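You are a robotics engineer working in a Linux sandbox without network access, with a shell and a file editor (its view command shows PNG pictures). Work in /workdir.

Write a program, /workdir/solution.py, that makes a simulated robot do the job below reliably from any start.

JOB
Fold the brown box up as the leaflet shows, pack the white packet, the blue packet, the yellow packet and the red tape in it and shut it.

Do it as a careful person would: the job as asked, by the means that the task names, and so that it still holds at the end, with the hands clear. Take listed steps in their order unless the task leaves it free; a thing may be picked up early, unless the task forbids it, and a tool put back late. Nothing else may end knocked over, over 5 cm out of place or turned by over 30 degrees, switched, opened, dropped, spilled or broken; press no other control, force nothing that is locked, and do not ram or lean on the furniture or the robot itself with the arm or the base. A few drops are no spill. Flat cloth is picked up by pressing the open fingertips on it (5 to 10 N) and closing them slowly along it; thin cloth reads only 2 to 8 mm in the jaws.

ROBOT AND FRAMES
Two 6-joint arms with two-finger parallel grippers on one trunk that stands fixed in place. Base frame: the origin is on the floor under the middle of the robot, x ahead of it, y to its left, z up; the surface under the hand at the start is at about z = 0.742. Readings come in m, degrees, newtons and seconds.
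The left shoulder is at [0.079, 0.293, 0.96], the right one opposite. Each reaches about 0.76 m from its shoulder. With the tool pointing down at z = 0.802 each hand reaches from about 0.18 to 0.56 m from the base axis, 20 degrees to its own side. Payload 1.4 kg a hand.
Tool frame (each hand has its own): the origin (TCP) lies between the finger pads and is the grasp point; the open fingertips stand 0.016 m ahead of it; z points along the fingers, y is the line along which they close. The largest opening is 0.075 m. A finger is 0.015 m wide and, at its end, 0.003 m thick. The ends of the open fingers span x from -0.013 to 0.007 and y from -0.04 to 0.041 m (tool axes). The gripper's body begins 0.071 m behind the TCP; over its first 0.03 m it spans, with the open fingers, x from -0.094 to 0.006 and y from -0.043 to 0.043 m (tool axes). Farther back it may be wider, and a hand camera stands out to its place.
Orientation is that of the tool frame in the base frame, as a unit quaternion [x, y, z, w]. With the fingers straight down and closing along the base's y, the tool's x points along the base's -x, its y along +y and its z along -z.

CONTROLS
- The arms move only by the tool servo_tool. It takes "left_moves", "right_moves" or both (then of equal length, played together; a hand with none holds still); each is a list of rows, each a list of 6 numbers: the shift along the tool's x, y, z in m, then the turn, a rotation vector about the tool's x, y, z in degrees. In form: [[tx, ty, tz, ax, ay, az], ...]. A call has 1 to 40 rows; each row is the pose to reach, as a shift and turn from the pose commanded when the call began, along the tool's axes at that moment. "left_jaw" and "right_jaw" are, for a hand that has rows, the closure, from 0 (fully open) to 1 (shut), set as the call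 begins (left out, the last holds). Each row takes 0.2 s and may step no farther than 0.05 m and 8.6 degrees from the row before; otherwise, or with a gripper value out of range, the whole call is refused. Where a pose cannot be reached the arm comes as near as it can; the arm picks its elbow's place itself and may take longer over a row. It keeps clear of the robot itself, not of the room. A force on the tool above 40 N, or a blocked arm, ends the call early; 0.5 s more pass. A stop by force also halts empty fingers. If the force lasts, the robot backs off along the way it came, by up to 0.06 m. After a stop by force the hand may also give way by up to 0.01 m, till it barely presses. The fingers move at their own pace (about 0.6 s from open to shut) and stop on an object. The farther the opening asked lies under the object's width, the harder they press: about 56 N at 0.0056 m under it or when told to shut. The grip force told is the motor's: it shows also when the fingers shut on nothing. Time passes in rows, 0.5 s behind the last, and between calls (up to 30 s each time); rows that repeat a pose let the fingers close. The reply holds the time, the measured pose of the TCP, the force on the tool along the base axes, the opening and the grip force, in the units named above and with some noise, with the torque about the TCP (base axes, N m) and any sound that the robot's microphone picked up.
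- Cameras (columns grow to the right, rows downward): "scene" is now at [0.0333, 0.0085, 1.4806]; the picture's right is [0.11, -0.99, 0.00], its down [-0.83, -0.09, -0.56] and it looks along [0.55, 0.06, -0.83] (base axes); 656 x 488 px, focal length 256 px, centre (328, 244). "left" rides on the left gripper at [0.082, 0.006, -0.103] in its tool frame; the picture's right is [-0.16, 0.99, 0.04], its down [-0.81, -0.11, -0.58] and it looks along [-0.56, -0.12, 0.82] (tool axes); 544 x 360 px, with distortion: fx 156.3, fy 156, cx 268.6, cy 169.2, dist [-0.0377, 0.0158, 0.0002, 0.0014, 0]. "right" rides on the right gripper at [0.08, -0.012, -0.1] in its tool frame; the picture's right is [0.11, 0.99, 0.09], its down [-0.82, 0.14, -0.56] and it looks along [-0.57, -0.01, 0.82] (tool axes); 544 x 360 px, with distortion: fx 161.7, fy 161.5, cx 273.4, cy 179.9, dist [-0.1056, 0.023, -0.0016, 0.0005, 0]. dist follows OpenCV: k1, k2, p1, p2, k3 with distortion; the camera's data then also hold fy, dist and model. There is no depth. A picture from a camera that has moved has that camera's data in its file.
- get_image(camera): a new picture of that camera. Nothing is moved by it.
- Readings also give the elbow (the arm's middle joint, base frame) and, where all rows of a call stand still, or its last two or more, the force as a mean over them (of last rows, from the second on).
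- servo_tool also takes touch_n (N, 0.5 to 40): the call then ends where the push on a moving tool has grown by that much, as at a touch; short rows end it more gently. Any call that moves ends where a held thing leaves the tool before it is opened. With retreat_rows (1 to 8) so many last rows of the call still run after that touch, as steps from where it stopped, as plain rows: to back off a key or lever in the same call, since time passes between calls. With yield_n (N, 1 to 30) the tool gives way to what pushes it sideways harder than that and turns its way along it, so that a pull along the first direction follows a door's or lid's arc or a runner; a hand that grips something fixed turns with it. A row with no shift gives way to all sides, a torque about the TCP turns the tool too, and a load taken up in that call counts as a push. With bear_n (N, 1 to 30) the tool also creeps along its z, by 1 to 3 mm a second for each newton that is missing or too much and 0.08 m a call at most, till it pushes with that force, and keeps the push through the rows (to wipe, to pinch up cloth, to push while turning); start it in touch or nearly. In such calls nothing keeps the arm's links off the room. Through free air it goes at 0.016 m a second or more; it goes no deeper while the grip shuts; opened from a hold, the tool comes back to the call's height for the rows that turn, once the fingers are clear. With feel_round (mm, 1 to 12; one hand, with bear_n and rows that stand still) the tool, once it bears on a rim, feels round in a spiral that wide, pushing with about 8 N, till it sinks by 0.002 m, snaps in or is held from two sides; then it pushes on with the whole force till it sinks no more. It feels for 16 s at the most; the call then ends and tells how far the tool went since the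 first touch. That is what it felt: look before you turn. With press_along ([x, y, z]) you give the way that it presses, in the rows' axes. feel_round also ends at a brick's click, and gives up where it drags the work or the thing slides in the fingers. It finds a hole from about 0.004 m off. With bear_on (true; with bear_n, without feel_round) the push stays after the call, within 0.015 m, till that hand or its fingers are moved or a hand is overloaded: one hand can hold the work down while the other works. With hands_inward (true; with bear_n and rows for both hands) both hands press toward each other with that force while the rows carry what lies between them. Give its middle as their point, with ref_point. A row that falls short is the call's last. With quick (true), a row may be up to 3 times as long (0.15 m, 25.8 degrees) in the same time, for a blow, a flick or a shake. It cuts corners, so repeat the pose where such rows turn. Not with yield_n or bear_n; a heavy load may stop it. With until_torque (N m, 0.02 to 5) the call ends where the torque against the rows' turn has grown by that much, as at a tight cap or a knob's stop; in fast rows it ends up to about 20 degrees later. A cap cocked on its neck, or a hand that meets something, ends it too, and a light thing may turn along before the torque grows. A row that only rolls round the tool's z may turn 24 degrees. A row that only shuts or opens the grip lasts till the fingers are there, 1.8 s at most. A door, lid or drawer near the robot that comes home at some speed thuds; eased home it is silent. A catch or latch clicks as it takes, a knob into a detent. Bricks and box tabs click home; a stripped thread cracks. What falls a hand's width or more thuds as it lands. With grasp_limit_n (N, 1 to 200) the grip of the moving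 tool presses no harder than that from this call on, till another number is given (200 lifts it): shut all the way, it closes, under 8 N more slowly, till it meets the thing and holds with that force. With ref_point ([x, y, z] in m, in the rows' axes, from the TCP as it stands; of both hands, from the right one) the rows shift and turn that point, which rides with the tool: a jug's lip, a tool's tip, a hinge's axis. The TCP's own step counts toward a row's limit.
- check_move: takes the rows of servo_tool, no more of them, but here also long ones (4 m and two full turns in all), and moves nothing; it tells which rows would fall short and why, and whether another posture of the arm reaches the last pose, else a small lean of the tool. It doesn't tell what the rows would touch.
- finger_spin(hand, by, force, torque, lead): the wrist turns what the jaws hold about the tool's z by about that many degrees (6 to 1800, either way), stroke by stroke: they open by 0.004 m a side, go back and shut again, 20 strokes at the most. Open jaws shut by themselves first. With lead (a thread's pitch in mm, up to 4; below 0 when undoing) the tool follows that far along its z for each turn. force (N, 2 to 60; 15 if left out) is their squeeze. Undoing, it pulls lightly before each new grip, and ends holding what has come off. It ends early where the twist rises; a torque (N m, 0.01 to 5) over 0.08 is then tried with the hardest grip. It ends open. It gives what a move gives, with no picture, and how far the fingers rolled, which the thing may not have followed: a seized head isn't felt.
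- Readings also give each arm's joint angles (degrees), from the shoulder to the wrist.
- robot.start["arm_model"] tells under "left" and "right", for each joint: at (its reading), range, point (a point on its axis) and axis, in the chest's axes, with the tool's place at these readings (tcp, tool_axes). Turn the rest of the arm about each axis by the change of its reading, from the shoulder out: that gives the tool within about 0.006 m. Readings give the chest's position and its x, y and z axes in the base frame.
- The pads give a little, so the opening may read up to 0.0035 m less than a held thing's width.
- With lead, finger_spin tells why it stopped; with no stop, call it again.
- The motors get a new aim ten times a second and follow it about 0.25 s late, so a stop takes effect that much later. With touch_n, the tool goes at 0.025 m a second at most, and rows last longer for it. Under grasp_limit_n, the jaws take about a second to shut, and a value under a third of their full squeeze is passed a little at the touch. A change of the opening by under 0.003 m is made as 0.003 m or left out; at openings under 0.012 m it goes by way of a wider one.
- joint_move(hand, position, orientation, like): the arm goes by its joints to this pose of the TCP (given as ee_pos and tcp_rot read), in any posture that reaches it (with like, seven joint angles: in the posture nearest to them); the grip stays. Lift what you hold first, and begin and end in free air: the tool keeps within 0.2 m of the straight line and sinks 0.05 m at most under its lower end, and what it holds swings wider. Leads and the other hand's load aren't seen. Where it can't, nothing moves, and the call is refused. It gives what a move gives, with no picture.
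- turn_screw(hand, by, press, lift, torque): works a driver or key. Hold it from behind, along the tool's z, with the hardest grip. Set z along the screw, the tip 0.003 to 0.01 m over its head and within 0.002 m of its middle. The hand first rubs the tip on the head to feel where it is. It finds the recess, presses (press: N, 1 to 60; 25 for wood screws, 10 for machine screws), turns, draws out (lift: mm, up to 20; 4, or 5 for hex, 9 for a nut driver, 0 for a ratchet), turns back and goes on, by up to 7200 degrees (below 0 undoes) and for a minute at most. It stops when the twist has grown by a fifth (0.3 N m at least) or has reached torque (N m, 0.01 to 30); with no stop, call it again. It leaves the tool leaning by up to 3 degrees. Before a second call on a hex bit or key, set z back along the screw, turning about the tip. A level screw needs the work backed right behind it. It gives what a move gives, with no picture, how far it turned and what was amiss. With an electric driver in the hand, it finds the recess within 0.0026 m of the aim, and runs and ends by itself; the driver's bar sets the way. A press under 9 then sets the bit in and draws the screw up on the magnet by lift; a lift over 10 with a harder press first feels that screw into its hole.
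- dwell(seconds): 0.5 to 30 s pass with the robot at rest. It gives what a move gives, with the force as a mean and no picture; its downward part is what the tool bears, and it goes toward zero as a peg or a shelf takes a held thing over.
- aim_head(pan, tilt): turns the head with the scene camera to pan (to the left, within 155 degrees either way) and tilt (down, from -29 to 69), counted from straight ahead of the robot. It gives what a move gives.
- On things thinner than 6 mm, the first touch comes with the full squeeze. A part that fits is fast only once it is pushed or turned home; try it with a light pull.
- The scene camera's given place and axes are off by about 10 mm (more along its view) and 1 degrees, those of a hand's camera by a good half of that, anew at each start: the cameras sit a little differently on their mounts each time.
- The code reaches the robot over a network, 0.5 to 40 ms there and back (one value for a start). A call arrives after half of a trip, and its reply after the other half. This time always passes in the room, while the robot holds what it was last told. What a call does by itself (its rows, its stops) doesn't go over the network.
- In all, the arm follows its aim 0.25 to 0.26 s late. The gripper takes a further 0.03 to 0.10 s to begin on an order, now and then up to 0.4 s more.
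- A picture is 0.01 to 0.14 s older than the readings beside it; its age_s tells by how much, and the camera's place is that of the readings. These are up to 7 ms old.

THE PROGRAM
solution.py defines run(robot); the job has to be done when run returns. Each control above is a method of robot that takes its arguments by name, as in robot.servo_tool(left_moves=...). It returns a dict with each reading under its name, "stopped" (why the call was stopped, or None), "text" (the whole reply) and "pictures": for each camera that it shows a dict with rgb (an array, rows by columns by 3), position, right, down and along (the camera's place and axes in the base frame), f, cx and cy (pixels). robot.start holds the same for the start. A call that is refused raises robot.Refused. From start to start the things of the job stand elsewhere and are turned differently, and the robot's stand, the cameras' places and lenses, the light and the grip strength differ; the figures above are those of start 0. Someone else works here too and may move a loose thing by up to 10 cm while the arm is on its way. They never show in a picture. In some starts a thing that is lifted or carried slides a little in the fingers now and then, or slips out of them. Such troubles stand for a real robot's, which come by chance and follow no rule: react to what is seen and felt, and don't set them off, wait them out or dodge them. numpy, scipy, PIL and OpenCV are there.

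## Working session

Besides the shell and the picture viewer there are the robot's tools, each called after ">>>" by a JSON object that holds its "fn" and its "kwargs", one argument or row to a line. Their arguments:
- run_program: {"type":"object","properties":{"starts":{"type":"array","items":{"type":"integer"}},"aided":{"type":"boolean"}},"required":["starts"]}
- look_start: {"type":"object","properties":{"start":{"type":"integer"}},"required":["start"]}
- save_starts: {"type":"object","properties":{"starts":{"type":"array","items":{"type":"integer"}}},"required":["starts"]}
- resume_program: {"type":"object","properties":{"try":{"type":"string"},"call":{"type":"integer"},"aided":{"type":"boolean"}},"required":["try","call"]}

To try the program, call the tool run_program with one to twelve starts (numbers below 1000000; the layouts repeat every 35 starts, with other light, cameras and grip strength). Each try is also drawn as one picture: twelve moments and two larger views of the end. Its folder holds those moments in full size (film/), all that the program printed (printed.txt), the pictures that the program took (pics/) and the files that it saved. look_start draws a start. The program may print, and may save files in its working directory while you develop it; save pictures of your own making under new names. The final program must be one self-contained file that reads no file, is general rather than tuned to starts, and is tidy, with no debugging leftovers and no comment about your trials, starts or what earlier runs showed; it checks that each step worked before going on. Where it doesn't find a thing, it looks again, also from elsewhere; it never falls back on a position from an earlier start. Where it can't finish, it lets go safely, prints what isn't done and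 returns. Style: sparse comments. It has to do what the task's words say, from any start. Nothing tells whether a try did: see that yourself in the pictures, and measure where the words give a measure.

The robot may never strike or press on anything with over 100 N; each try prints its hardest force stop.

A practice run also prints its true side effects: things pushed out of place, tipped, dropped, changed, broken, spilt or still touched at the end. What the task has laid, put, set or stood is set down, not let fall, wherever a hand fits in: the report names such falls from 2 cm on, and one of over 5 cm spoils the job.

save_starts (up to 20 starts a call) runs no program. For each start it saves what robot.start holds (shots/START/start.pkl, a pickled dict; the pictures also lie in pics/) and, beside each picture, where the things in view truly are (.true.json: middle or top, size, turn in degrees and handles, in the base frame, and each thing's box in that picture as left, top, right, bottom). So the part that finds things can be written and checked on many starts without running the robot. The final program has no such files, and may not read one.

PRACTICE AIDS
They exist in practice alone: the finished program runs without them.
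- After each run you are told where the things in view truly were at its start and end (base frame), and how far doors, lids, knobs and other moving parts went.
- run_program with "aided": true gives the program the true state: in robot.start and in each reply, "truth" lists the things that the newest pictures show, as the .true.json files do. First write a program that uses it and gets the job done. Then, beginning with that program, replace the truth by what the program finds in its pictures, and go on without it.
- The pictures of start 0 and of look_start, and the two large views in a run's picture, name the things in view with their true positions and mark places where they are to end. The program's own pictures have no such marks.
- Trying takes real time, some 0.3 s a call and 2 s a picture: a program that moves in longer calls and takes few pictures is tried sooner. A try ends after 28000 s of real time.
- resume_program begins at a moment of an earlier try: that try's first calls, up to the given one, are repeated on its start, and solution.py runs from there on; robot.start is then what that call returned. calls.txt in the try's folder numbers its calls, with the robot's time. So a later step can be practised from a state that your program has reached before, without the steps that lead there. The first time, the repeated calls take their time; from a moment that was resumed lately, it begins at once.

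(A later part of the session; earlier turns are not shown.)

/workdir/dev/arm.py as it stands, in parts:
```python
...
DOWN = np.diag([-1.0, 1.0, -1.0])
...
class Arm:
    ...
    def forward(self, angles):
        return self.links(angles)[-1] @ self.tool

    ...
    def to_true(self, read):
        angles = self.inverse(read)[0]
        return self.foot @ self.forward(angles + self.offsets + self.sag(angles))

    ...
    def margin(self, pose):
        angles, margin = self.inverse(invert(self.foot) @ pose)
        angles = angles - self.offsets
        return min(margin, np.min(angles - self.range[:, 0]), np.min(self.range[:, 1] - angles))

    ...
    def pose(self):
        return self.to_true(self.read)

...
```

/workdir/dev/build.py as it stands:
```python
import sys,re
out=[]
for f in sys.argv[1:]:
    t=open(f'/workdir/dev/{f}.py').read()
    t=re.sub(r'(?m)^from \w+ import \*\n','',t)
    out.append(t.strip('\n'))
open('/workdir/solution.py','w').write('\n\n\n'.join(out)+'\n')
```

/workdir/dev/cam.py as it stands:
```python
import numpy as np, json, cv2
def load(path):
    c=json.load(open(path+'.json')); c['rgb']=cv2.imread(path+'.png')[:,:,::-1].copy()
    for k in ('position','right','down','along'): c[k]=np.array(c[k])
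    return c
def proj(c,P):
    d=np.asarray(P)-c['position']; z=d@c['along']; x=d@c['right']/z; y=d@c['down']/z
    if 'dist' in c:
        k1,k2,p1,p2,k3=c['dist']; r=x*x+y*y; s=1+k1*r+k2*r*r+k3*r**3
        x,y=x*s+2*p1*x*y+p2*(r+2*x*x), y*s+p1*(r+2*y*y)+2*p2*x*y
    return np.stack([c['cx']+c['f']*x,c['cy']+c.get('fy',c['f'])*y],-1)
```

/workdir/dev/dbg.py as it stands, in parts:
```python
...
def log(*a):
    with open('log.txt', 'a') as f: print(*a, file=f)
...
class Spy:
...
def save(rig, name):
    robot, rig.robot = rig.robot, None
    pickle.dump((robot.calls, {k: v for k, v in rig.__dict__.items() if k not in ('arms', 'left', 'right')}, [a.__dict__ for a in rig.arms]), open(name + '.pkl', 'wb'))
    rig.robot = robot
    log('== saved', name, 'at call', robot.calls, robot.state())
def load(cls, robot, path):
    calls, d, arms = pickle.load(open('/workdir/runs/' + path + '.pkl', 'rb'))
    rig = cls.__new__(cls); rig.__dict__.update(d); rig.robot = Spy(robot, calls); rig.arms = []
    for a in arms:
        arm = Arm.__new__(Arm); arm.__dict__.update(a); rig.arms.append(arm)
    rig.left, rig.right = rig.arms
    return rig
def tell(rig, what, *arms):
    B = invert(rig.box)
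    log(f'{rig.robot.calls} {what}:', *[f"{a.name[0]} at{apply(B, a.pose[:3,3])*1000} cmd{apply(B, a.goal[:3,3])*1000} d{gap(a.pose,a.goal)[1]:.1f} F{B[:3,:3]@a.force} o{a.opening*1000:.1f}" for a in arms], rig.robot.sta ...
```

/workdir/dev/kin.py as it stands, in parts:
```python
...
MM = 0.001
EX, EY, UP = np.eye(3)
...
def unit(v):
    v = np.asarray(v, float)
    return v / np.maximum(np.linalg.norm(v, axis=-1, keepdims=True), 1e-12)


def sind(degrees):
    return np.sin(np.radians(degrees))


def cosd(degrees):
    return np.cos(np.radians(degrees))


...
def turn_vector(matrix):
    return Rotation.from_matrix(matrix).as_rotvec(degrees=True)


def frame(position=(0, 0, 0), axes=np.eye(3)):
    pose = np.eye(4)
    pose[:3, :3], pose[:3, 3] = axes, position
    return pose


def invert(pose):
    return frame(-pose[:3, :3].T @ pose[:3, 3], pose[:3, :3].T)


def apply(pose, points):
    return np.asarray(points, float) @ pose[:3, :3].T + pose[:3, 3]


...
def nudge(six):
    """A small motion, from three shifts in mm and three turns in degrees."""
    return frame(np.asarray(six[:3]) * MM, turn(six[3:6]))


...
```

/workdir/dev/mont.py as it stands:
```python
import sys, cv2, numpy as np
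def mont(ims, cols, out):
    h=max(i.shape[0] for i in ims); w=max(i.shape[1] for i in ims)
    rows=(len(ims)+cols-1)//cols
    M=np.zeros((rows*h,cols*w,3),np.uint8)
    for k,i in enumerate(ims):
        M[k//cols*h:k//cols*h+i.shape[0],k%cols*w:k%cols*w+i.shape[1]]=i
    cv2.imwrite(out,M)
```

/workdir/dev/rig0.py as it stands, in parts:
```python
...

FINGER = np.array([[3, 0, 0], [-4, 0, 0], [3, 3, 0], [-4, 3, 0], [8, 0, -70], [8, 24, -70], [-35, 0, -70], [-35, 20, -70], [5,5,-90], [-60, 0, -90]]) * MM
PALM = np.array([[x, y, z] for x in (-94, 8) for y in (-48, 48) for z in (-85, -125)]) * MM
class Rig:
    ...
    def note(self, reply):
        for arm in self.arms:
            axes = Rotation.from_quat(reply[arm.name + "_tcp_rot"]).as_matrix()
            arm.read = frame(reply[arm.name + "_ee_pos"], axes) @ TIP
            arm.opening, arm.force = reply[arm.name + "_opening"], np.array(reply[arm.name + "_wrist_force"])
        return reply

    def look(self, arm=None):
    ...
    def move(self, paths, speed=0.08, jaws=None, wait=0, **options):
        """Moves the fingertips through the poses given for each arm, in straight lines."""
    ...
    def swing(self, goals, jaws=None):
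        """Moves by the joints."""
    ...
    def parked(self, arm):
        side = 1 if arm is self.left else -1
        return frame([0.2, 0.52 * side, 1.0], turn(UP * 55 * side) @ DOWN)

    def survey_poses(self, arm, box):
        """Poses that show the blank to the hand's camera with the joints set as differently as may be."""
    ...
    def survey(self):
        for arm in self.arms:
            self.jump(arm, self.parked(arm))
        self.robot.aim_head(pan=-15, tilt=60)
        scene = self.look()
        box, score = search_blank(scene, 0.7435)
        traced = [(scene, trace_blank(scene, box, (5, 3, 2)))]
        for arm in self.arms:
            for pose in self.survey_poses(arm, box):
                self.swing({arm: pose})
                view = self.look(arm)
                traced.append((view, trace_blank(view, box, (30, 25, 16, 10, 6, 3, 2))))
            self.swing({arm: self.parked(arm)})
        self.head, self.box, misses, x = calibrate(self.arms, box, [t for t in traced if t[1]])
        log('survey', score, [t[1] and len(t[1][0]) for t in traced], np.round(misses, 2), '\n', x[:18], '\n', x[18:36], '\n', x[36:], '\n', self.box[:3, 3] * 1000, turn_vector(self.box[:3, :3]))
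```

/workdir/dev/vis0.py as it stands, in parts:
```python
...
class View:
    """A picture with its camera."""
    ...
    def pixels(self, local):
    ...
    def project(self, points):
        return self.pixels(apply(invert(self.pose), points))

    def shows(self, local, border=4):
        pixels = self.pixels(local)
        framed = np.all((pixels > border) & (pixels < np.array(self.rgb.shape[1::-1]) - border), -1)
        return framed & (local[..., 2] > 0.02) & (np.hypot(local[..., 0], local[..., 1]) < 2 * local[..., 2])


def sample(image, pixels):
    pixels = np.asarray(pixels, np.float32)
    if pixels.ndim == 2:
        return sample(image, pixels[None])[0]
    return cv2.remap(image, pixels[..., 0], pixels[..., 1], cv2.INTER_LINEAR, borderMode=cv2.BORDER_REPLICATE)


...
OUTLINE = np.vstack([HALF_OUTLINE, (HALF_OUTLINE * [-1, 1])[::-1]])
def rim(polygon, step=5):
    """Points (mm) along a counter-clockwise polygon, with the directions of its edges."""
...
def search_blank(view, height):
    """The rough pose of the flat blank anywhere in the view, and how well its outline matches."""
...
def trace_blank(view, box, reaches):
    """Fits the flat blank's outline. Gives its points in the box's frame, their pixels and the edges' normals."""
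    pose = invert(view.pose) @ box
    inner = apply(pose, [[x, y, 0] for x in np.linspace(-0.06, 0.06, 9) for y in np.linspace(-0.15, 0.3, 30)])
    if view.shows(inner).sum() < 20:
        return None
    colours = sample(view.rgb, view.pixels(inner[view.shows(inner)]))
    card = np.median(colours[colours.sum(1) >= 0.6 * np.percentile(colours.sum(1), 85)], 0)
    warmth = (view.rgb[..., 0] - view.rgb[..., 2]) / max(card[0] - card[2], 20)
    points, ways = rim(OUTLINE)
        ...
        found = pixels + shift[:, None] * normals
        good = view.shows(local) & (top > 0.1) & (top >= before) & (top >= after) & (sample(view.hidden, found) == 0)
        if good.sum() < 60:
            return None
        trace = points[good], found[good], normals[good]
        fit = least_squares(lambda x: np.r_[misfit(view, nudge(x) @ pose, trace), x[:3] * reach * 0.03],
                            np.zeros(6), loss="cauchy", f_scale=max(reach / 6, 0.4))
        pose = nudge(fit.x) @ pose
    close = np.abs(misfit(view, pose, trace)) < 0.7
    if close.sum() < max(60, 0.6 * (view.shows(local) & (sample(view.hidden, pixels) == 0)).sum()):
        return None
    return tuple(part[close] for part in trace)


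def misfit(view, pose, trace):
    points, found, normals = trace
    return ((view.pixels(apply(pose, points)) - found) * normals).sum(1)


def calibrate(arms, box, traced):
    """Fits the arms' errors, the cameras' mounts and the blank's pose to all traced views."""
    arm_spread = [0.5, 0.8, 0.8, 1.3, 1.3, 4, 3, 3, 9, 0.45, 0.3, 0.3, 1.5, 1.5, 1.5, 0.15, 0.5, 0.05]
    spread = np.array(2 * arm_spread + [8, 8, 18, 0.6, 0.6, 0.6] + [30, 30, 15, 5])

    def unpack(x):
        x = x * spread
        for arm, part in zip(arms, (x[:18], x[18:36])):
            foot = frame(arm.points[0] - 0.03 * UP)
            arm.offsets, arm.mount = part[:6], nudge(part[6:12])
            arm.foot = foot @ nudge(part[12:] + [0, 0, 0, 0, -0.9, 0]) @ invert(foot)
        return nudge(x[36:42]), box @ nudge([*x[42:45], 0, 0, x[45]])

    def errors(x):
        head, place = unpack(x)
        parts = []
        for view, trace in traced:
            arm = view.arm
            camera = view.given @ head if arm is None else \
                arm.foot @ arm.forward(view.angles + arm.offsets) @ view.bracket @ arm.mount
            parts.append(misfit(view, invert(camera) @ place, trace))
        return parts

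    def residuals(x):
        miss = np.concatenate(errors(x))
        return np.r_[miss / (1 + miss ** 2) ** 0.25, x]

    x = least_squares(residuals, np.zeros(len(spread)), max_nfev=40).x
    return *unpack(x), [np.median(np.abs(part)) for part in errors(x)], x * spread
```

>>> {"fn": "run_program", "kwargs": {
  "starts": [21],
  "aided": true
}}

```text
start 21: the program ran to its end; ended at 52 s after 34 calls; force stops 0; side effects: none; picture: runs/006_start21/film.png
truly, at the start (base frame, m): brown box middle [0.386, -0.063, 0.75], turned 173.0 degrees; white packet middle [0.472, 0.172, 0.759], turned 78.0 degrees; brown box inside top [0.386, -0.065, 0.751], turned 173.0 degrees; blue packet middle [0.594, 0.135, 0.759], turned 65.0 degrees; yellow packet middle [0.4, 0.222, 0.758], turned -19.0 degrees; red tape middle [0.324, 0.18, 0.758], turned 21.0 degrees; brown box right side middle [0.27, -0.05, 0.75], turned to 0.0 degrees (shut 90.0, open 0.0); brown box right back ear middle [0.256, -0.171, 0.75], turned to 0.0 degrees (shut 90.0, open 0.0); brown box inner wall middle [0.407, 0.115, 0.75], turned to 0.0 degrees (shut 90.0, open 0.0); brown box wall top middle [0.404, 0.087, 0.75], turned to -0.0 degrees (shut 90.0, open 0.0); brown box right front ear middle [0.284, 0.072, 0.75], turned to -0.0 degrees (shut 90.0, open 0.0); brown box back wall middle [0.373, -0.185, 0.75], turned to -0.0 degrees (shut 90.0, open 0.0); brown box front wall middle [0.4, 0.058, 0.75], turned to -0.0 degrees (shut 90.0, open 0.0); small buffing wheel middle [0.301, 0.381, 0.755], turned -74.0 degrees; knurled nut middle [0.372, 0.382, 0.756], turned 108.0 degrees; large buffing wheel middle [0.226, 0.389, 0.755], turned -97.0 degrees
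truly, at the end (base frame, m): brown box middle [0.386, -0.063, 0.75], turned 173.0 degrees; white packet middle [0.472, 0.172, 0.759], turned 78.0 degrees; brown box inside top [0.386, -0.065, 0.751], turned 173.0 degrees; blue packet middle [0.594, 0.135, 0.759], turned 65.0 degrees; yellow packet middle [0.4, 0.222, 0.758], turned -19.0 degrees; red tape middle [0.324, 0.18, 0.758], turned 21.0 degrees; polishing case middle [0.211, 0.621, 0.785], turned -91.0 degrees; large buffing wheel middle [0.226, 0.389, 0.755], turned -97.0 degrees; brown box lid flap middle [0.347, -0.413, 0.75], turned to 0.0 degrees (shut 90.0, open 0.0); small buffing wheel middle [0.301, 0.381, 0.755], turned -74.0 degrees; oil bottle middle [0.413, 0.492, 0.786], turned -107.0 degrees; brown polish bar middle [0.396, 0.544, 0.76], turned -87.0 degrees; white polish bar middle [0.39, 0.594, 0.76], turned -89.0 degrees; brown box right lid wing middle [0.252, -0.292, 0.75], turned to 0.0 degrees (shut 90.0, open 0.0); knurled nut middle [0.372, 0.382, 0.756], turned 108.0 degrees; brown box lid middle [0.359, -0.301, 0.75], turned to 0.0 degrees (shut 90.0, open 0.0)
truly, parts that move: brown box right side turns from 90 (shut) to 0 (open) degrees: 0 at the start, 0 to 0 on the way, 0 at the end; brown box right back ear turns from 90 (shut) to 0 (open) degrees: 0 at the start, 0 to 0 on the way, 0 at the end; brown box inner wall turns from 90 (shut) to 0 (open) degrees: 0 at the start, 0 to 0 on the way, 0 at the end; brown box wall top turns from 90 (shut) to 0 (open) degrees: -0 at the start, -0 to -0 on the way, -0 at the end; brown box right front ear turns from 90 (shut) to 0 (open) degrees: -0 at the start, -0 to -0 on the way, -0 at the end; brown box back wall turns from 90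 (shut) to 0 (open) degrees: -0 at the start, -0 to -0 on the way, -0 at the end; brown box front wall turns from 90 (shut) to 0 (open) degrees: -0 at the start, -0 to -0 on the way, -0 at the end; brown box right lid wing turns from 90 (shut) to 0 (open) degrees: 0 at the start, 0 to 0 on the way, 0 at the end
```

```bash
cd /workdir; cat runs/*start21/log.txt; tail -3 runs/*start21/calls.txt
```

```text
survey 0.68786854 [321, None, 199, 247, 209, None, 265, 261, 226, 226, 224, 211, 193, None, None] [0.1 0.2 0.2 0.2 0.2 0.2 0.2 0.1 0.1 0.2 0.1] 
 [ 2.1 -0.5 -0.6 -2.3 -2.2 -1.4  0.3 -4.1 12.7  0.3  0.1  0.1 -5.2  0.5  0.7 -0.1  0.4 -0. ] 
 [-2.4 -0.7  0.7  5.2  1.4 -1.6  3.7 -6.8  0.4  0.3  0.3  0.1  5.9 -0.5 -0.6 -0.2  0.1 -0. ] 
 [ 3.  15.9 -9.4 -0.8  1.4  2.3 39.5 12.7 10.6 -3.1] 
 [375.7 -82.9 754.1] [  0.    0.  170.9]
== saved survey at call 34 box[386, -63, 750] 173/0 Rw=0 flap=0 lid=0
32 46.3 s servo_tool
33 46.3 s get_image
34 51.5 s servo_tool
```

```bash
cd /workdir/dev; cat > t1.py <<'E'
from dbg import *
import glob, json, sys, time
from cam import load as loadpic
from mont import mont
run=sys.argv[1]; st=int(run.split('start')[1])
class R: start=pickle.load(open(f'../shots/{st}/start.pkl','rb'))
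rig=Rig(R)
files=sorted(f[:-5] for f in glob.glob(f'../runs/{run}/pics/*.json') if '/000_' not in f)
traced=[]; ims=[]
for f in files[:15]:
    name=f.split('_')[-1]; p=loadpic(f)
    R.get_image=lambda camera:{'pictures':{camera:p}}
    v=rig.look(getattr(rig,name,None))
    if name=='scene': box,_=search_blank(v,.7435); t=trace_blank(v,box,(5,3,2)); print(box[:3,3]*1000,turn_vector(box[:3,:3]))
    else: t=trace_blank(v,box,(30,25,16,10,6,3,2))
    im=p['rgb'][:,:,::-1].copy(); im[v.hidden>0,0]=120
    for q in v.project(apply(box,rim(OUTLINE)[0]*MM)): cv2.circle(im,tuple(np.clip(q,-99,999).astype(int)),1,(0,0,255),-1)
    if t: 
        traced.append((v,t))
        for q in t[1]: cv2.circle(im,tuple(q.astype(int)),1,(0,255,0),-1)
    if name!='scene': ims.append(cv2.resize(im,None,fx=.75,fy=.75))
mont(ims,4,'../view/a.png')
t=time.time(); h,b,m,x=calibrate(rig.arms,box,traced); print(time.time()-t,np.array(m)*10,x,b[:3,3]*1000,turn_vector(b[:3,:3]))
E
python3 t1.py 006_start21
```

```text
[416.4 -74.4 743.5] [  0.   0. 174.]
0.6834204196929932 [1.3 2.4 1.7 2.  1.8 1.7 1.9 1.2 1.5 2.1 1.2] [ 2.1 -0.5 -0.6 -2.3 -2.2 -1.4  0.3 -4.1 12.7  0.3  0.1  0.1 -5.2  0.5  0.7 -0.1  0.4 -0.  -2.4 -0.7  0.7  5.2  1.4 -1.6  3.7 -6.8  0.4  0.3  0.3  0.1  5.9 -0.5 -0.6 -0.2  0.1 -0.   3.  15.9 -9.4 -0.8  1.4  2.3 39.5
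 12.7 10.6 -3.1] [375.7 -82.9 754.1] [  0.    0.  170.9]
```

View /workdir/view/a.png

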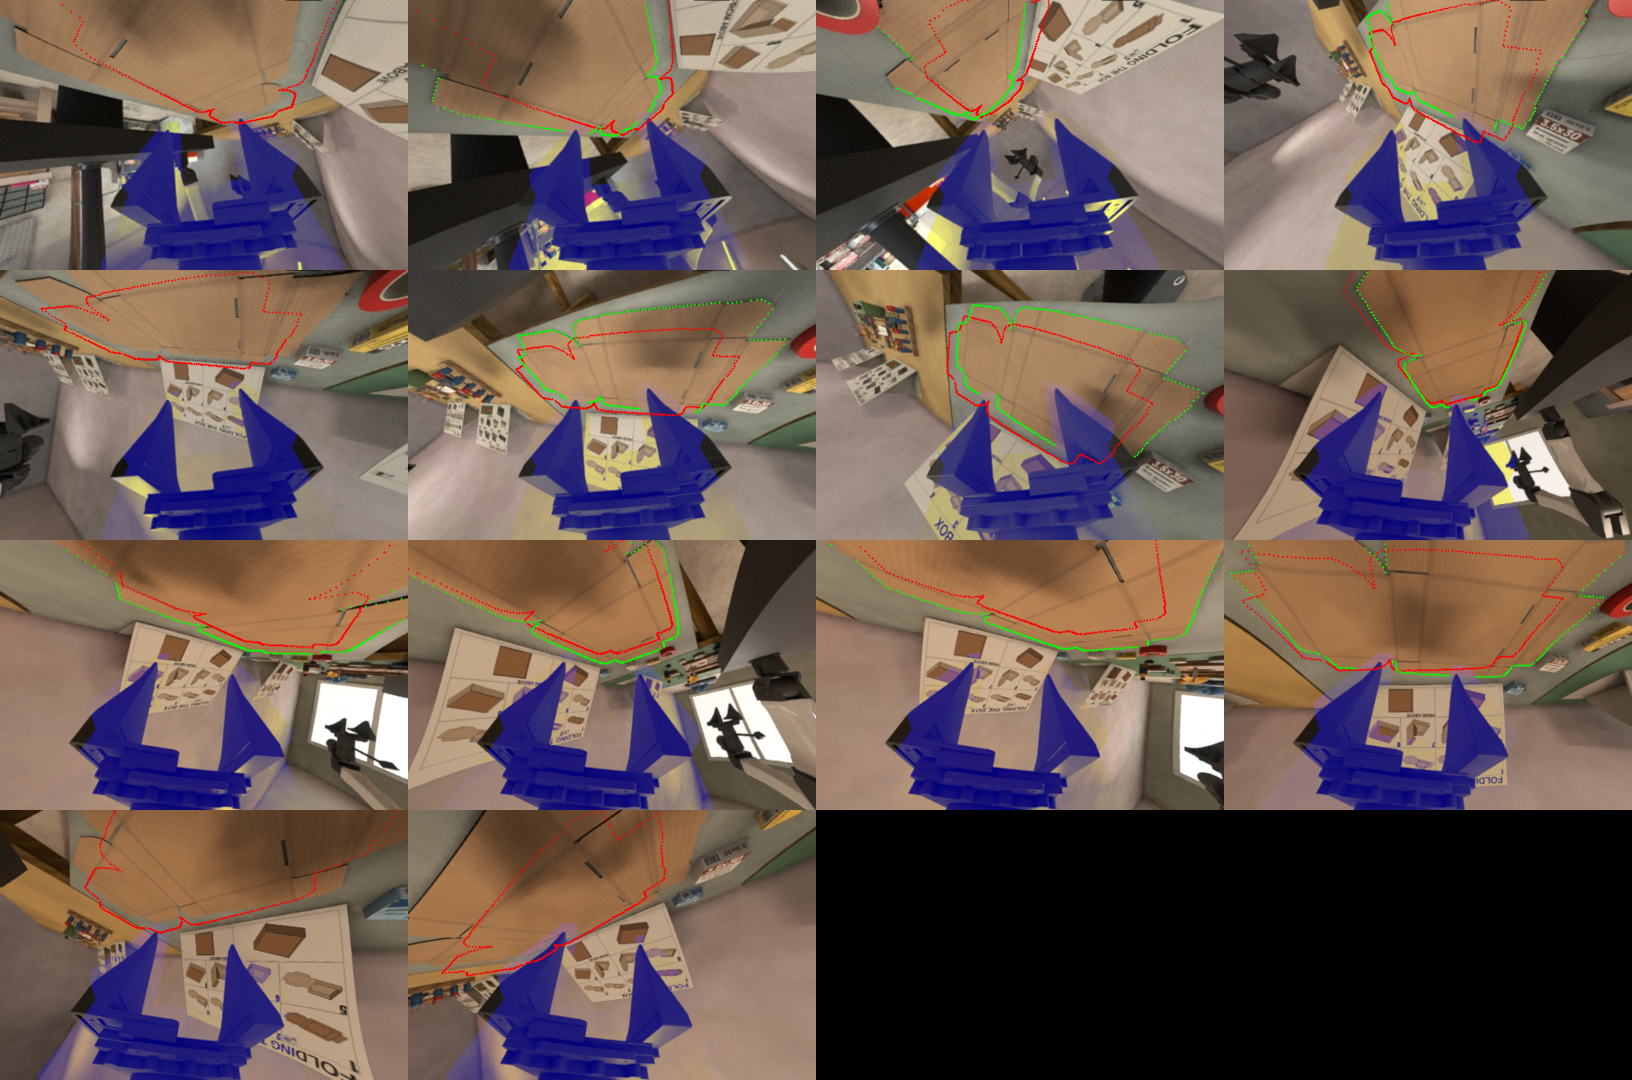

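```bash
cd /workdir/dev; python3 - <<'E'
s=open('vis0.py').read()
a=s.index('    close = np.abs(misfit(view, pose, trace))')
s=s[:a]+'''    close = np.abs(misfit(view, pose, trace)) < 0.7
    if close.sum() < max(60, 0.6 * (view.shows(local) & (sample(view.hidden, pixels) == 0)).sum()):
        return None
    slopes = np.stack([misfit(view, nudge(0.1 * e) @ pose, trace) - misfit(view, pose, trace) for e in np.eye(6)], 1)
    return pose, np.linalg.inv(100 * slopes[close].T @ slopes[close])


def misfit(view, pose, trace):
    points, found, normals = trace
    return ((view.pixels(apply(pose, points)) - found) * normals).sum(1)


def six(pose):
    return np.r_[pose[:3, 3] / MM, turn_vector(pose[:3, :3])]


PLAY = np.array([0.12, 0.06, 0.06, 0.15, 0.15, 0.2])


def calibrate(arms, box, traced):
    """Fits the arms' errors, the cameras' mounts and the blank's pose to the traced views."""
    arm_spread = [0.5, 0.8, 0.8, 2, 1.5, 4, 3, 3, 9, 0.45, 0.3, 0.3, 2, 2, 2, 0.15, 0.5, 0.05]
    spread = np.array(2 * arm_spread + [8, 8, 18, 1, 1, 1] + [40, 40, 15, 5])

    def camera(view, head, play=0):
        arm = view.arm
        if arm is None:
            return view.given @ head
        return arm.foot @ arm.forward(view.angles + arm.offsets + play) @ arm.bracket @ arm.mount

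    weights = []
    for view, (_, doubt) in traced:
        still = camera(view, np.eye(4))
        moves = np.array([six(invert(camera(view, np.eye(4), play)) @ still) for play in np.diag(PLAY)])
        weights.append(np.linalg.cholesky(np.linalg.inv(doubt + moves.T @ moves)).T)

    def misses(x):
        x = x * spread
        for arm, part in zip(arms, (x[:18], x[18:36])):
            foot = frame(arm.points[0] - 0.03 * UP)
            arm.offsets, arm.mount = part[:6], nudge(part[6:12])
            arm.foot = foot @ nudge(part[12:] + [0, 0, 0, 0, -0.9, 0]) @ invert(foot)
        head, place = nudge(x[36:42]), box @ nudge([*x[42:45], 0, 0, x[45]])
        return head, place, np.array([weight @ six(invert(camera(view, head)) @ place @ invert(seen))
                                      for weight, (view, (seen, _)) in zip(weights, traced)])

    x = least_squares(lambda x: np.r_[misses(x)[2].ravel(), x], np.zeros(len(spread)), loss="soft_l1", f_scale=3).x
    return *misses(x), x * spread
'''
s=s.replace('''Gives its points in the box's frame, their pixels and the edges' normals."""''','''Gives its pose in the camera's frame with the covariance, or None."""''')
open('vis0.py','w').write(s)
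E
cat > t2.py <<'E'
from dbg import *
import vis0
import glob, json, sys, time
from cam import load as loadpic
for run in ['005_start0','005_start4','005_start23','006_start21']:
    st=int(run.split('start')[1])
    class R: start=pickle.load(open(f'../shots/{st}/start.pkl','rb'))
    rig=Rig(R)
    files=sorted(f[:-5] for f in glob.glob(f'../runs/{run}/pics/*.json') if '/000_' not in f)
    for it in range(2):
        traced=[]
        for f in files:
            name=f.split('_')[-1]; p=loadpic(f)
            R.get_image=lambda camera:{'pictures':{camera:p}}
            v=rig.look(getattr(rig,name,None))
            if name=='scene' and it==0: box,_=search_blank(v,.7435); t=trace_blank(v,box,(5,3,2))
            else: t=trace_blank(v,box,(30,25,16,10,6,3,2) if it==0 else (10,5,3,2,2))
            if t: traced.append((v,t))
        rig.head,box,m,x=calibrate(rig.arms,box,traced)
    tb=[t for t in json.load(open(f'../shots/{st}/pics/000_scene.true.json'))['things'] if t['name']=='brown box'][0]
    print(run,len(traced),len(files),'rms',m.std(0),'\n',x[:18],'\n',x[18:36],'\n',x[36:42],box[:3,3]*1000,turn_vector(box[:3,:3])[2].round(1),tb['centre'],tb['yaw'],tb['foot_top_z'])
    if len(traced)>20:
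        ref=[invert(box)@v.arm.to_true(v.given@invert(v.arm.bracket)) for v,t in traced[1:]]
        seen=[invert(t[0])@invert(v.arm.bracket@v.arm.mount) for v,t in traced[1:]]
        print('  pnp vs model',np.std([(a-b)[:3,3]*1000 for a,b in zip(ref,seen)],0))
        for k in (1,2):
            rig.head,box,m,x=calibrate(rig.arms,box,traced[:1]+traced[k::2])
            new=[invert(box)@v.arm.to_true(v.given@invert(v.arm.bracket)) for v,t in traced[1:]]
            d=np.array([(a-b)[:3,3]*1000 for a,b in zip(ref,new)]); print('  half',d[:16].mean(0),d[:16].std(0),d[16:].mean(0),d[16:].std(0))
E
OMP_NUM_THREADS=1 python3 t2.py
```

```text
005_start0 33 33 rms [0.6 0.5 0.5 0.4 0.7 0.5] 
 [ 0.3 -0.5  0.5 -1.5  0.1 -4.9  0.8  0.  -5.9  0.1  0.   0.  -0.3 -3.  -0.   0.  -0.  -0. ] 
 [ 0.2 -0.5  0.1  0.1  1.8 -0.5 -1.1  2.  13.6  0.1 -0.1 -0.1  0.6  2.5 -0.1 -0.1  0.3  0. ] 
 [ -4.8   3.8 -26.7   0.4   0.2   0.2] [ 476.9 -115.4  744.7] -168.5 [0.477, -0.112, 0.743] -168.0 [0.742, 0.745]
  pnp vs model [0.9 0.9 0.6]
  half [0.5 0.2 0.5] [0.2 0.3 0.2] [ 0.3 -0.2 -0.7] [0.1 0.1 0.1]
  half [-0.3 -0.5  0.1] [0.2 0.3 0.1] [-0.1 -0.2  0.4] [0.1 0.1 0.2]
005_start4 33 33 rms [0.7 0.6 0.6 0.5 0.7 0.6] 
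 [ 0.2  0.   0.3 -1.3  0.2 -5.4 -1.6 -6.  -7.8 -0.6  0.   0.1 -0.1 -3.9 -0.5  0.1 -0.6 -0. ] 
 [  0.2  -0.6   0.1  -0.2   1.6  -3.6  -1.6   2.8 -13.1  -0.3  -0.3  -0.3  -0.    4.2   0.6  -0.2   0.6   0. ] 
 [ 3.  -1.4  7.8  0.  -0.   0.4] [ 392.5 -144.8  751.3] 167.7 [0.393, -0.143, 0.75] 168.0 [0.749, 0.752]
  pnp vs model [1.4 1.3 0.7]
  half [-0.4 -0.1  0.1] [0.2 0.2 0.1] [-0.1 -0.2 -0.3] [0.2 0.1 0.2]
  half [0.6 0.  0.7] [0.5 0.3 0.1] [0.1 0.1 0. ] [0.1 0.1 0.1]
005_start23 33 33 rms [0.7 0.6 0.5 0.5 0.7 0.5] 
 [ 0.6 -0.2 -0.4 -1.7 -0.5 -1.6 -3.6 -0.3 -1.4 -0.4  0.1  0.2 -2.2 -0.9 -0.5 -0.1  0.1 -0. ] 
 [-0.4 -0.   0.5  0.3  0.9 -2.5  2.9  2.6 -1.  -0.2  0.1 -0.   1.9  0.3  0.4 -0.2 -0.2 -0. ] 
 [-11.8  -1.4   0.6   0.5   0.7   0.6] [ 366.1 -160.   747.6] -175.7 [0.367, -0.153, 0.746] -175.0 [0.745, 0.748]
  pnp vs model [1.  1.2 0.8]
  half [ 0.6 -0.1 -0.1] [0.1 0.  0.1] [-0.1  0.2 -0.3] [0. 0. 0.]
  half [-0.5 -0.1  0.2] [0.2 0.2 0.2] [-0.1 -0.5  0.6] [0.2 0.3 0.2]
006_start21 15 15 rms [0.4 0.8 0.6 0.5 0.6 0.6] 
 [ 1.7 -0.4 -0.2 -2.8 -2.4 -1.5  0.1 -5.  13.   0.3  0.1  0.1 -5.4  0.8  2.6 -0.   0.4 -0. ] 
 [-1.8 -0.5  0.1  5.6  1.2 -1.4  4.3 -7.9  0.6  0.1  0.1 -0.   7.8 -1.  -2.1 -0.3  0.3 -0. ] 
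 [ 0.5 15.4 -7.3 -0.8  1.3  2.1] [377.6 -80.3 752.7] 171.2 [0.386, -0.063, 0.75] 173.0 [0.748, 0.751]
```

```bash
cd /workdir/dev; python3 - <<'E'
s=open('vis0.py').read()
s=s.replace("[0.5, 0.8, 0.8, 2, 1.5, 4, 3, 3, 9, 0.45, 0.3, 0.3, 2, 2, 2, 0.15, 0.5, 0.05]","[1, 0.6, 0.6, 2.5, 2, 4, 3, 4, 9, 0.4, 0.3, 0.3, 8, 8, 8, 0.3, 0.7, 0.05]")
s=s.replace('''    x = least_squares(lambda x: np.r_[misses(x)[2].ravel(), x], np.zeros(len(spread)), loss="soft_l1", f_scale=3).x
''','''    def residuals(x):
        seen, middle = misses(x)[2].ravel(), frame([0.35, 0, 0.8], DOWN)
        return np.concatenate([seen, x] + [(arm.to_true(middle) - middle)[:3, 3] / 0.006 for arm in arms])

    x = least_squares(residuals, np.zeros(len(spread)), loss="soft_l1", f_scale=3).x
''')
open('vis0.py','w').write(s)
s=open('rig0.py').read()
a=s.index("        traced = [(scene, trace_blank")
s=s[:a]+'''        views = [scene]
        for arm in self.arms:
            for pose in self.survey_poses(arm, box):
                self.swing({arm: pose})
                views.append(self.look(arm))
            self.swing({arm: self.parked(arm)})
        for reaches in ((30, 25, 16, 10, 6, 3, 2), (12, 6, 3, 2, 2)):
            traced = [(view, trace_blank(self.place(view), box, reaches if view.arm else (5, 3, 2))) for view in views]
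            self.head, box, misses, x = calibrate(self.arms, box, [t for t in traced if t[1]])
        self.box = box
        log('survey', sum(t[1] is not None for t in traced), np.abs(misses).max(), '\\n', x[:18], '\\n', x[18:36], '\\n', x[36:42], self.box[:3, 3] * 1000, turn_vector(self.box[:3, :3]))

    def place(self, view):
        arm = view.arm
        view.pose = view.given @ self.head if arm is None else \\
            arm.to_true(view.given @ invert(arm.bracket)) @ arm.bracket @ arm.mount
        return view

    def at(self, point, along, camera):
        """A hand's pose from its fingertips' place (mm), the fingers' direction and the camera's side, in the box's frame."""
        z = unit(along)
        y = unit(np.cross(z, camera))
        return self.box @ frame(np.asarray(point, float) * MM, np.stack([np.cross(y, z), y, z], 1))
'''
s=s.replace("[8, 24, -70], [-35, 0, -70], [-35, 20, -70], [5,5,-90]","[8, 34, -70], [-35, 0, -70], [-35, 28, -70], [5, 5, -90]")
open('rig0.py','w').write(s)
E
cat > x1.py <<'E'
from dbg import *
def run(robot):
    rig = Rig(Spy(robot))
    rig.survey()
    save(rig, 'survey')
    L,R=rig.arms
    def probe(arm,xy,along,cam,jaw=0):
        P=rig.at([*xy,25],along,cam)
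        if arm.margin(P)<2: log('unreachable',along,cam); return
        rig.swing({arm:rig.at([*xy,70],along,cam)},{arm:jaw})
        rig.move({arm:P})
        out=[]
        for z in (-1,-6,-14):
            rig.move({arm:rig.at([*xy,z],along,cam)},speed=.03,wait=1)
            out.append(f"{apply(invert(rig.box),arm.pose[:3,3])*1000-[*xy,1.5]} F{arm.force[2]}")
        log(rig.robot.calls,arm.name,'down in tool',-P[2,:3].round(2)*100,jaw,*out)
        rig.move({arm:rig.at([*xy,70],along,cam)})
    d=lambda t:[0,-sind(t),-cosd(t)]
    for t in (0,-25,30,45,60): probe(R,(0,60),d(t),EY+[0,0,-.01*0] if t<50 else EY)
    for t in (30,45,60):
        probe(R,(0,60),d(t),EX)
    probe(R,(0,60),d(45),EX,0.075)
    probe(R,(0,60),d(0),EX,0.075)
    probe(R,(0,60),[-sind(45),0,-cosd(45)],EY)
    probe(R,(0,60),[-sind(60),0,-cosd(60)],EY)
    # side pictures
    rig.swing({R:rig.at([0,70,30],-UP,EX),L:rig.at([-60,-60,120],[-.3,1,-.1],EX)},{R:0.04,L:0.075})
    for cam,j in ((EX,0.04),(EY,0.04),(EY,0.0),(EX+EY,0.0),(EX-EY*.8,0.075)):
        rig.swing({R:rig.at([0,70,30],-UP,cam)},{R:j}); rig.move({R:R.goal},wait=3)
        v=rig.look(L); v.arm=None; pickle.dump((v.__dict__,R.pose,R.opening),open(f'side{rig.robot.calls}.pkl','wb'))
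    rig.swing({R:rig.parked(R)})
    probe(L,(0,-100),-UP,-EY)
    probe(L,(0,-100),d(-30),-EY)
E
python3 build.py kin arm vis0 rig0 dbg x1
```

```text
(no output)
```

>>> {"fn": "run_program", "kwargs": {
  "starts": [21],
  "aided": true
}}

```text
start 21: the program ran to its end; ended at 206 s after 135 calls; force stops 0; side effects: none; picture: runs/007_start21/film.png
truly, at the start (base frame, m): brown box middle [0.386, -0.063, 0.75], turned 173.0 degrees; white packet middle [0.472, 0.172, 0.759], turned 78.0 degrees; brown box inside top [0.386, -0.065, 0.751], turned 173.0 degrees; blue packet middle [0.594, 0.135, 0.759], turned 65.0 degrees; yellow packet middle [0.4, 0.222, 0.758], turned -19.0 degrees; red tape middle [0.324, 0.18, 0.758], turned 21.0 degrees; brown box right side middle [0.27, -0.05, 0.75], turned to 0.0 degrees (shut 90.0, open 0.0); brown box right back ear middle [0.256, -0.171, 0.75], turned to 0.0 degrees (shut 90.0, open 0.0); brown box inner wall middle [0.407, 0.115, 0.75], turned to 0.0 degrees (shut 90.0, open 0.0); brown box wall top middle [0.404, 0.087, 0.75], turned to -0.0 degrees (shut 90.0, open 0.0); brown box right front ear middle [0.284, 0.072, 0.75], turned to -0.0 degrees (shut 90.0, open 0.0); brown box back wall middle [0.373, -0.185, 0.75], turned to -0.0 degrees (shut 90.0, open 0.0); brown box front wall middle [0.4, 0.058, 0.75], turned to -0.0 degrees (shut 90.0, open 0.0); small buffing wheel middle [0.301, 0.381, 0.755], turned -74.0 degrees; knurled nut middle [0.372, 0.382, 0.756], turned 108.0 degrees; large buffing wheel middle [0.226, 0.389, 0.755], turned -97.0 degrees
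truly, at the end (base frame, m): brown box middle [0.398, -0.047, 0.75], turned 173.0 degrees; white packet middle [0.474, 0.182, 0.759], turned 83.0 degrees; brown box inside top [0.398, -0.049, 0.751], turned 173.0 degrees; blue packet middle [0.594, 0.135, 0.759], turned 65.0 degrees; yellow packet middle [0.4, 0.222, 0.758], turned -19.0 degrees; red tape middle [0.322, 0.189, 0.758], turned 25.0 degrees; brown box front wall middle [0.413, 0.074, 0.75], turned to 0.0 degrees (shut 90.0, open 0.0); brown box wall top middle [0.417, 0.103, 0.75], turned to 0.0 degrees (shut 90.0, open 0.0); brown box inner wall middle [0.421, 0.131, 0.75], turned to -0.0 degrees (shut 90.0, open 0.0); brown box right front ear middle [0.297, 0.09, 0.75], turned to 0.0 degrees (shut 90.0, open 0.0); brown box left front ear middle [0.53, 0.06, 0.75], turned to 0.0 degrees (shut 90.0, open 0.0); brown box right side middle [0.282, -0.032, 0.75], turned to 0.0 degrees (shut 90.0, open 0.0); brown box left side middle [0.514, -0.062, 0.75], turned to 0.0 degrees (shut 90.0, open 0.0); brown box back wall middle [0.382, -0.168, 0.75], turned to -0.0 degrees (shut 90.0, open 0.0); brown box right back ear middle [0.266, -0.153, 0.75], turned to 0.1 degrees (shut 90.0, open 0.0); brown box left back ear middle [0.498, -0.183, 0.75], turned to 0.1 degrees (shut 90.0, open 0.0)
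truly, parts that move: brown box right side turns from 90 (shut) to 0 (open) degrees: 0 at the start, 0 to 0 on the way, 0 at the end; brown box right back ear turns from 90 (shut) to 0 (open) degrees: 0 at the start, 0 to 0.1 on the way, 0.1 at the end; brown box inner wall turns from 90 (shut) to 0 (open) degrees: 0 at the start, 0 to 0 on the way, -0 at the end; brown box wall top turns from 90 (shut) to 0 (open) degrees: -0 at the start, -0 to -0 on the way, 0 at the end; brown box right front ear turns from 90 (shut) to 0 (open) degrees: -0 at the start, -0 to -0 on the way, 0 at the end; brown box back wall turns from 90 (shut) to 0 (open) degrees: -0 at the start, -0 to -0 on the way, -0 at the end; brown box front wall turns from 90 (shut) to 0 (open) degrees: -0 at the start, -0 to -0 on the way, 0 at the end; brown box right lid wing turns from 90 (shut) to 0 (open) degrees: 0 at the start, 0 to 0 on the way, 0 at the end
```

```bash
cd /workdir; cat runs/007*/log.txt
```

```text
survey 15 1.7580368329512865 
 [ -0.3  -0.4  -0.2  -2.9  -2.3  -1.5   0.2  -5.3  13.1   0.3   0.2   0.1 -11.4   8.7   3.3  -0.    0.5   0. ] 
 [ 0.1 -0.7 -0.   5.8  1.2 -1.4  4.5 -6.8  0.3  0.1  0.1 -0.1 22.8  7.4 -4.3 -0.4  0.4  0. ] 
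 [-6.7 13.2 -5.3 -0.8  0.3  0.4] [384.8 -61.1 752.3] [  0.    0.  173.2]
== saved survey at call 34 box[386, -63, 750] 173/0 Rw=0 flap=0 lid=0
39 right down in tool [ -0.  -0. 100.] 0 [-2.3  0.2  0.7] F1.1 [-2.4  0.3  0.2] F3.3 [-2.3  0.3 -0.7] F7.7
45 right down in tool [-42.  -0.  91.] 0 [-0.9 -0.9  3.7] F2.7 [-1.  -0.5  3.3] F4.3 [-1.9 -0.3  2.4] F8.2
51 right down in tool [50. -0. 87.] 0 [-1.7 -1.1  3.9] F4.1 [-1.8 -0.8  3.1] F7.7 [-1.2 -1.6  2. ] F14.9
57 right down in tool [71. -0. 71.] 0 [-2.8 -1.7  5.3] F3.9 [-9.9 -7.5  5.1] F4.5 [-16.1 -13.4   4.3] F6.4
63 right down in tool [87. -0. 50.] 0 [-6.2  0.  12.4] F20.2 [-8.1  0.3 10.9] F25.1 [-12.4   0.5   5.7] F32.3
69 right down in tool [ -0. -50.  87.] 0 [-1.6  0.3  1.8] F1.8 [-1.3 -0.4  1. ] F4.8 [-1.6 -2.6  0.1] F8.6
75 right down in tool [ -0. -71.  71.] 0 [-1.1 -0.5  2.1] F1.7 [-2.4 -3.4  2. ] F1.9 [-2.  -7.9  0.9] F6.5
81 right down in tool [ -0. -87.  50.] 0 [ 0.2 -0.8  2.5] F1.6 [-0.  -2.5  2.3] F3.0 [-0.7 -4.2  1.2] F5.6
87 right down in tool [ -0. -71.  71.] 0.075 [-6.3 -5.9 27.9] F13.0 [-7.2 -6.8 27.8] F15.9 [-8.3 -9.3 27.9] F18.1
93 right down in tool [ -0.  -0. 100.] 0.075 [-1.6 -0.8  0.9] F4.7 [-1.6 -0.9  0.4] F4.2 [-1.5 -0.7 -0.6] F9.2
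99 right down in tool [-0. 71. 71.] 0 [-2.6 -1.1  2.9] F2.2 [-6.7 -2.7  2.6] F3.5 [-11.   -3.9   1.4] F5.6
  # 105 servo_tool None ["right hand out of reach, approached as far as the arm can: row 1 (row 1: the arm would meet the robot's body; short by 0.004 m and 0.0 degrees)"]
105 right down in tool [-0. 87. 50.] 0 [-2.4 -0.5  3.2] F2.0 [-3.8 -0.6  2.8] F5.0 [-3.8 -0.7  2.9] F3.8
128 left down in tool [ -0.  -0. 100.] 0 [-1.2  1.1  1.4] F0.0 [-1.2  1.   0.1] F2.0 [-1.3  1.  -0.2] F6.3
134 left down in tool [50. -0. 87.] 0 [-1.5  0.4  3.2] F4.1 [-1.6  0.3  3.2] F5.6 [-1.3  0.8  2.8] F9.0
```

```bash
cd /workdir/dev; cat > t3.py <<'E'
from dbg import *
import glob
from mont import mont
ims=[]
for f in sorted(glob.glob('../runs/007_start21/side*.pkl')):
    d,P,o=pickle.load(open(f,'rb')); v=View.__new__(View); v.__dict__.update(d)
    c=apply(invert(P),v.pose[:3,3]); side=unit(np.cross(c,UP)); print(c*1000,side*100,o)
    a,z=np.meshgrid(np.arange(-130,130,.5),np.arange(-260,20,.5))
    pts=apply(P,(a[...,None]*side+z[...,None]*UP)*MM)
    im=(255*(sample(v.rgb,v.project(pts))/255)**.55).astype(np.uint8)[:,:,::-1].copy()
    for x in range(-120,121,20):
        for y in range(-260,20,20): cv2.circle(im,((x+130)*2,(y+260)*2),1,(0,0,255) if x==0 or y%100==0 else (0,255,0),-1)
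    ims.append(im)
mont(ims,3,'../view/a.png')
E
python3 t3.py
```

```text
[  37.9  209.8 -101.6] [ 98.4 -17.8   0. ] 0.04
[-210.3   40.6 -104.2] [19.  98.2 -0. ] 0.04
[-210.9   40.5 -103.3] [18.9 98.2 -0. ] 0.0
[-122.2  173.9 -100.1] [81.8 57.5 -0. ] 0.0
[ 159.4  140.1 -103.5] [ 66.  -75.1   0. ] 0.0749
```

View /workdir/view/a.png

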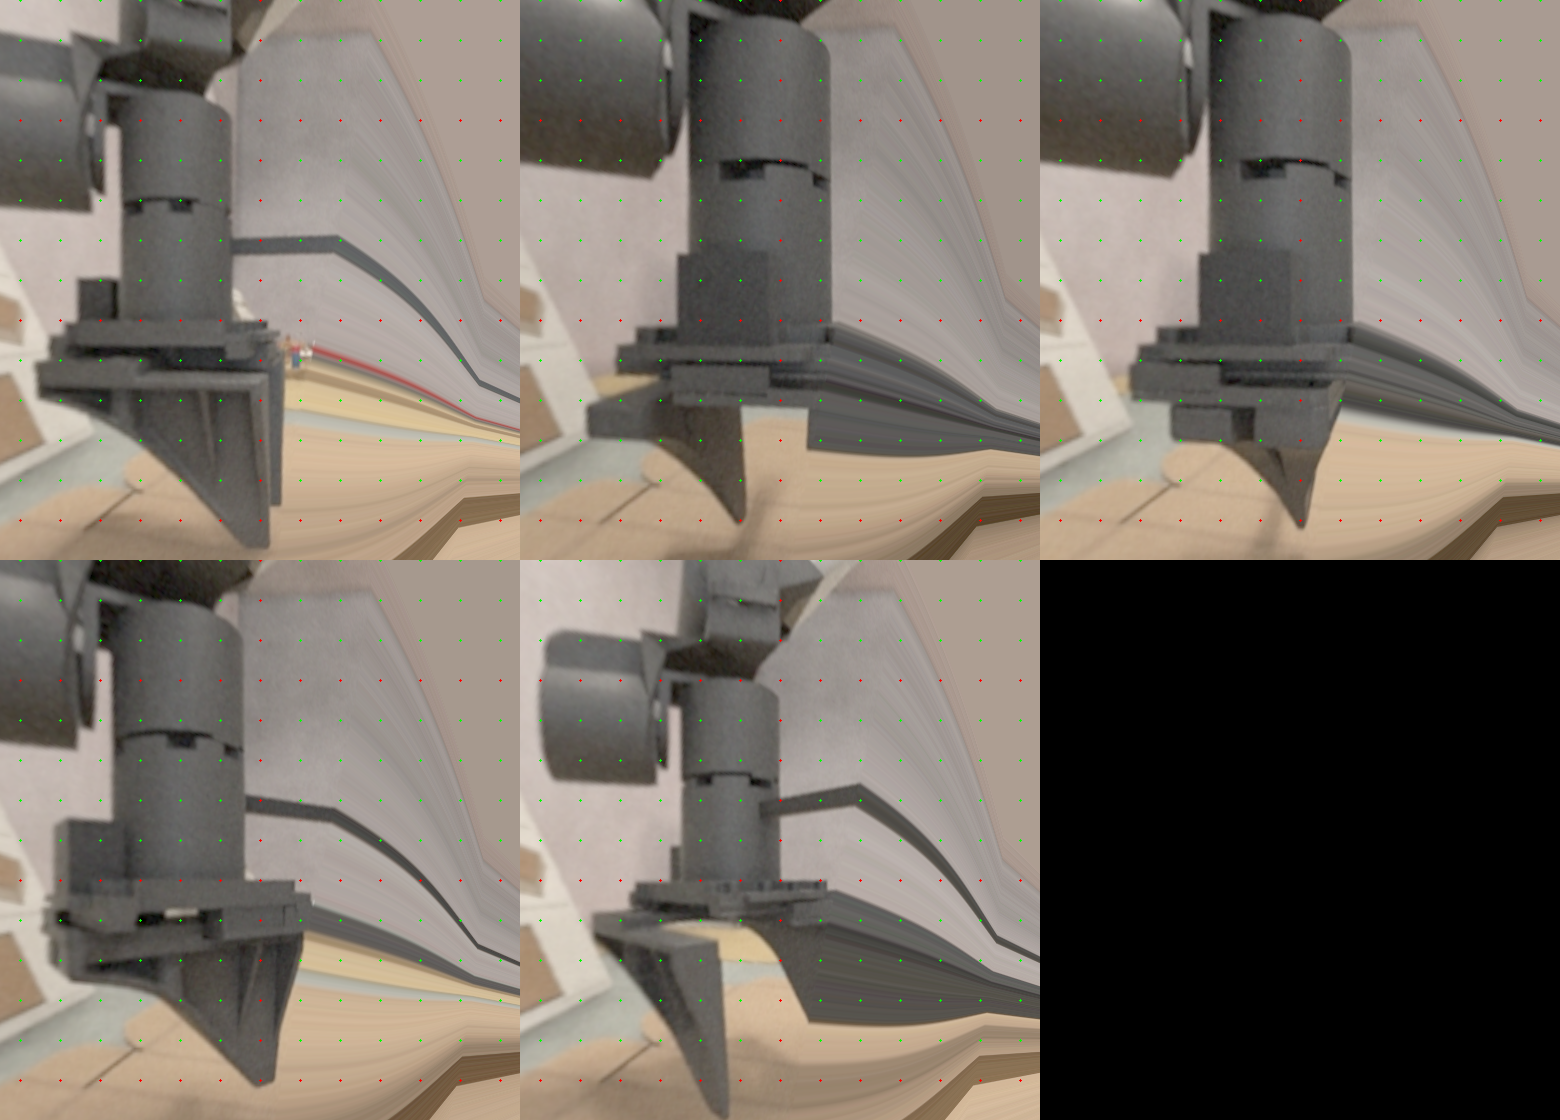

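```bash
cd /workdir/dev
cat > t4.py <<'E'
from dbg import *
np.set_printoptions(precision=2)
T=pickle.load(open('../runs/007_start21/track.pkl','rb'))
class R: start=pickle.load(open('../shots/21/start.pkl','rb'))
rig=Rig(R)
for name in ('left','right'):
    A=[];Y=[];E=[];S=[]
    arm=getattr(rig,name)
    for n,h,Q,q,F in T:
        if h!=name: continue
        z=arm.forward(Q[-1])[2,3]
        if z>0.775: E.append(q-Q[-1]); S.append(np.clip(Q[-1]-Q[0],-1,1))
        else:
            J=np.array([np.r_[(arm.forward(q+e*.01)-arm.forward(q))[:3,3]/np.radians(.01),turn_vector(arm.forward(q+e*.01)[:3,:3]@arm.forward(q)[:3,:3].T)/.01] for e in np.eye(6)])
            A.append((np.linalg.inv(J)*np.radians(q-Q[-1]))[:3]); Y.append(F)
    E,S=np.array(E),np.array(S)
    f=(E*S).sum(0)/(S*S).sum(0); print(name,len(E),'fric',f,'mean',(E-S*f).mean(0),'sd',(E-S*f).std(0),E.std(0))
    k=np.linalg.lstsq(np.vstack(A),np.concatenate(Y),rcond=None)[0]; print(k,(np.vstack(A)@k-np.concatenate(Y)).std())
E
python3 t4.py
cat > x2.py <<'E'
from dbg import *
def run(robot):
    rig = load(Rig, robot, '007_start21/survey')
    L,R=rig.arms
    hold=lambda z: rig.at([10,-70,z],[-.15,.5,-.85],EX)
    rig.swing({L:hold(60)},{L:0}); rig.move({L:hold(8)}); rig.move({L:hold(-16)},speed=.04); tell(rig,'hold',L)
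    lean=20
    P=lambda x,z,l=lean: rig.at([x,30,z],[-sind(l),0,-cosd(l)],EY)
    rig.swing({R:P(155,60)},{R:0}); rig.move({R:P(155,8)}); rig.move({R:P(155,-3)},speed=.03,wait=1); tell(rig,'down',R)
    for x in (146,140,134):
        rig.move({R:P(x,-2)},speed=.03); tell(rig,'in',R)
    r=134-91.5
    for a in (10,20,35,50,65):
        rig.move({R:P(91.5+r*cosd(a),r*sind(a))},speed=.03); tell(rig,f'arc {a}',R,L)
        if a in(20,50): rig.look(R)
    for x in (96,80,66,55):
        rig.move({R:P(x,36 if x>60 else 30)},speed=.03); tell(rig,f'push',R)
        rig.look(R)
        rig.move({R:P(140,36)},speed=.05); tell(rig,f'back',R)
    rig.note(rig.robot.dwell(seconds=10)); tell(rig,'wait',R); rig.look(R); rig.look()
    save(rig,'side')
E
python3 build.py kin arm vis0 rig0 dbg x2
```

```text
left 14 fric [-0.15 -0.36 -0.2  -0.04 -0.37 -0.15] mean [-0.03 -0.04  0.11 -0.06 -0.03  0.03] sd [0.13 0.16 0.29 0.26 0.18 0.22] [0.18 0.39 0.35 0.26 0.37 0.26]
[ -87.26   32.86  -64.09   48.7  -347.62  -25.79] 0.8312900929282777
right 55 fric [-0.32 -0.43 -0.15 -0.23 -0.09 -0.35] mean [ 0.06  0.59 -0.26  0.15 -0.11 -0.21] sd [0.43 1.04 0.59 0.34 0.53 0.56] [0.48 1.11 0.6  0.4  0.54 0.61]
[35.31 50.57 22.35 18.75 14.57 21.08] 1.893934327988722
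```

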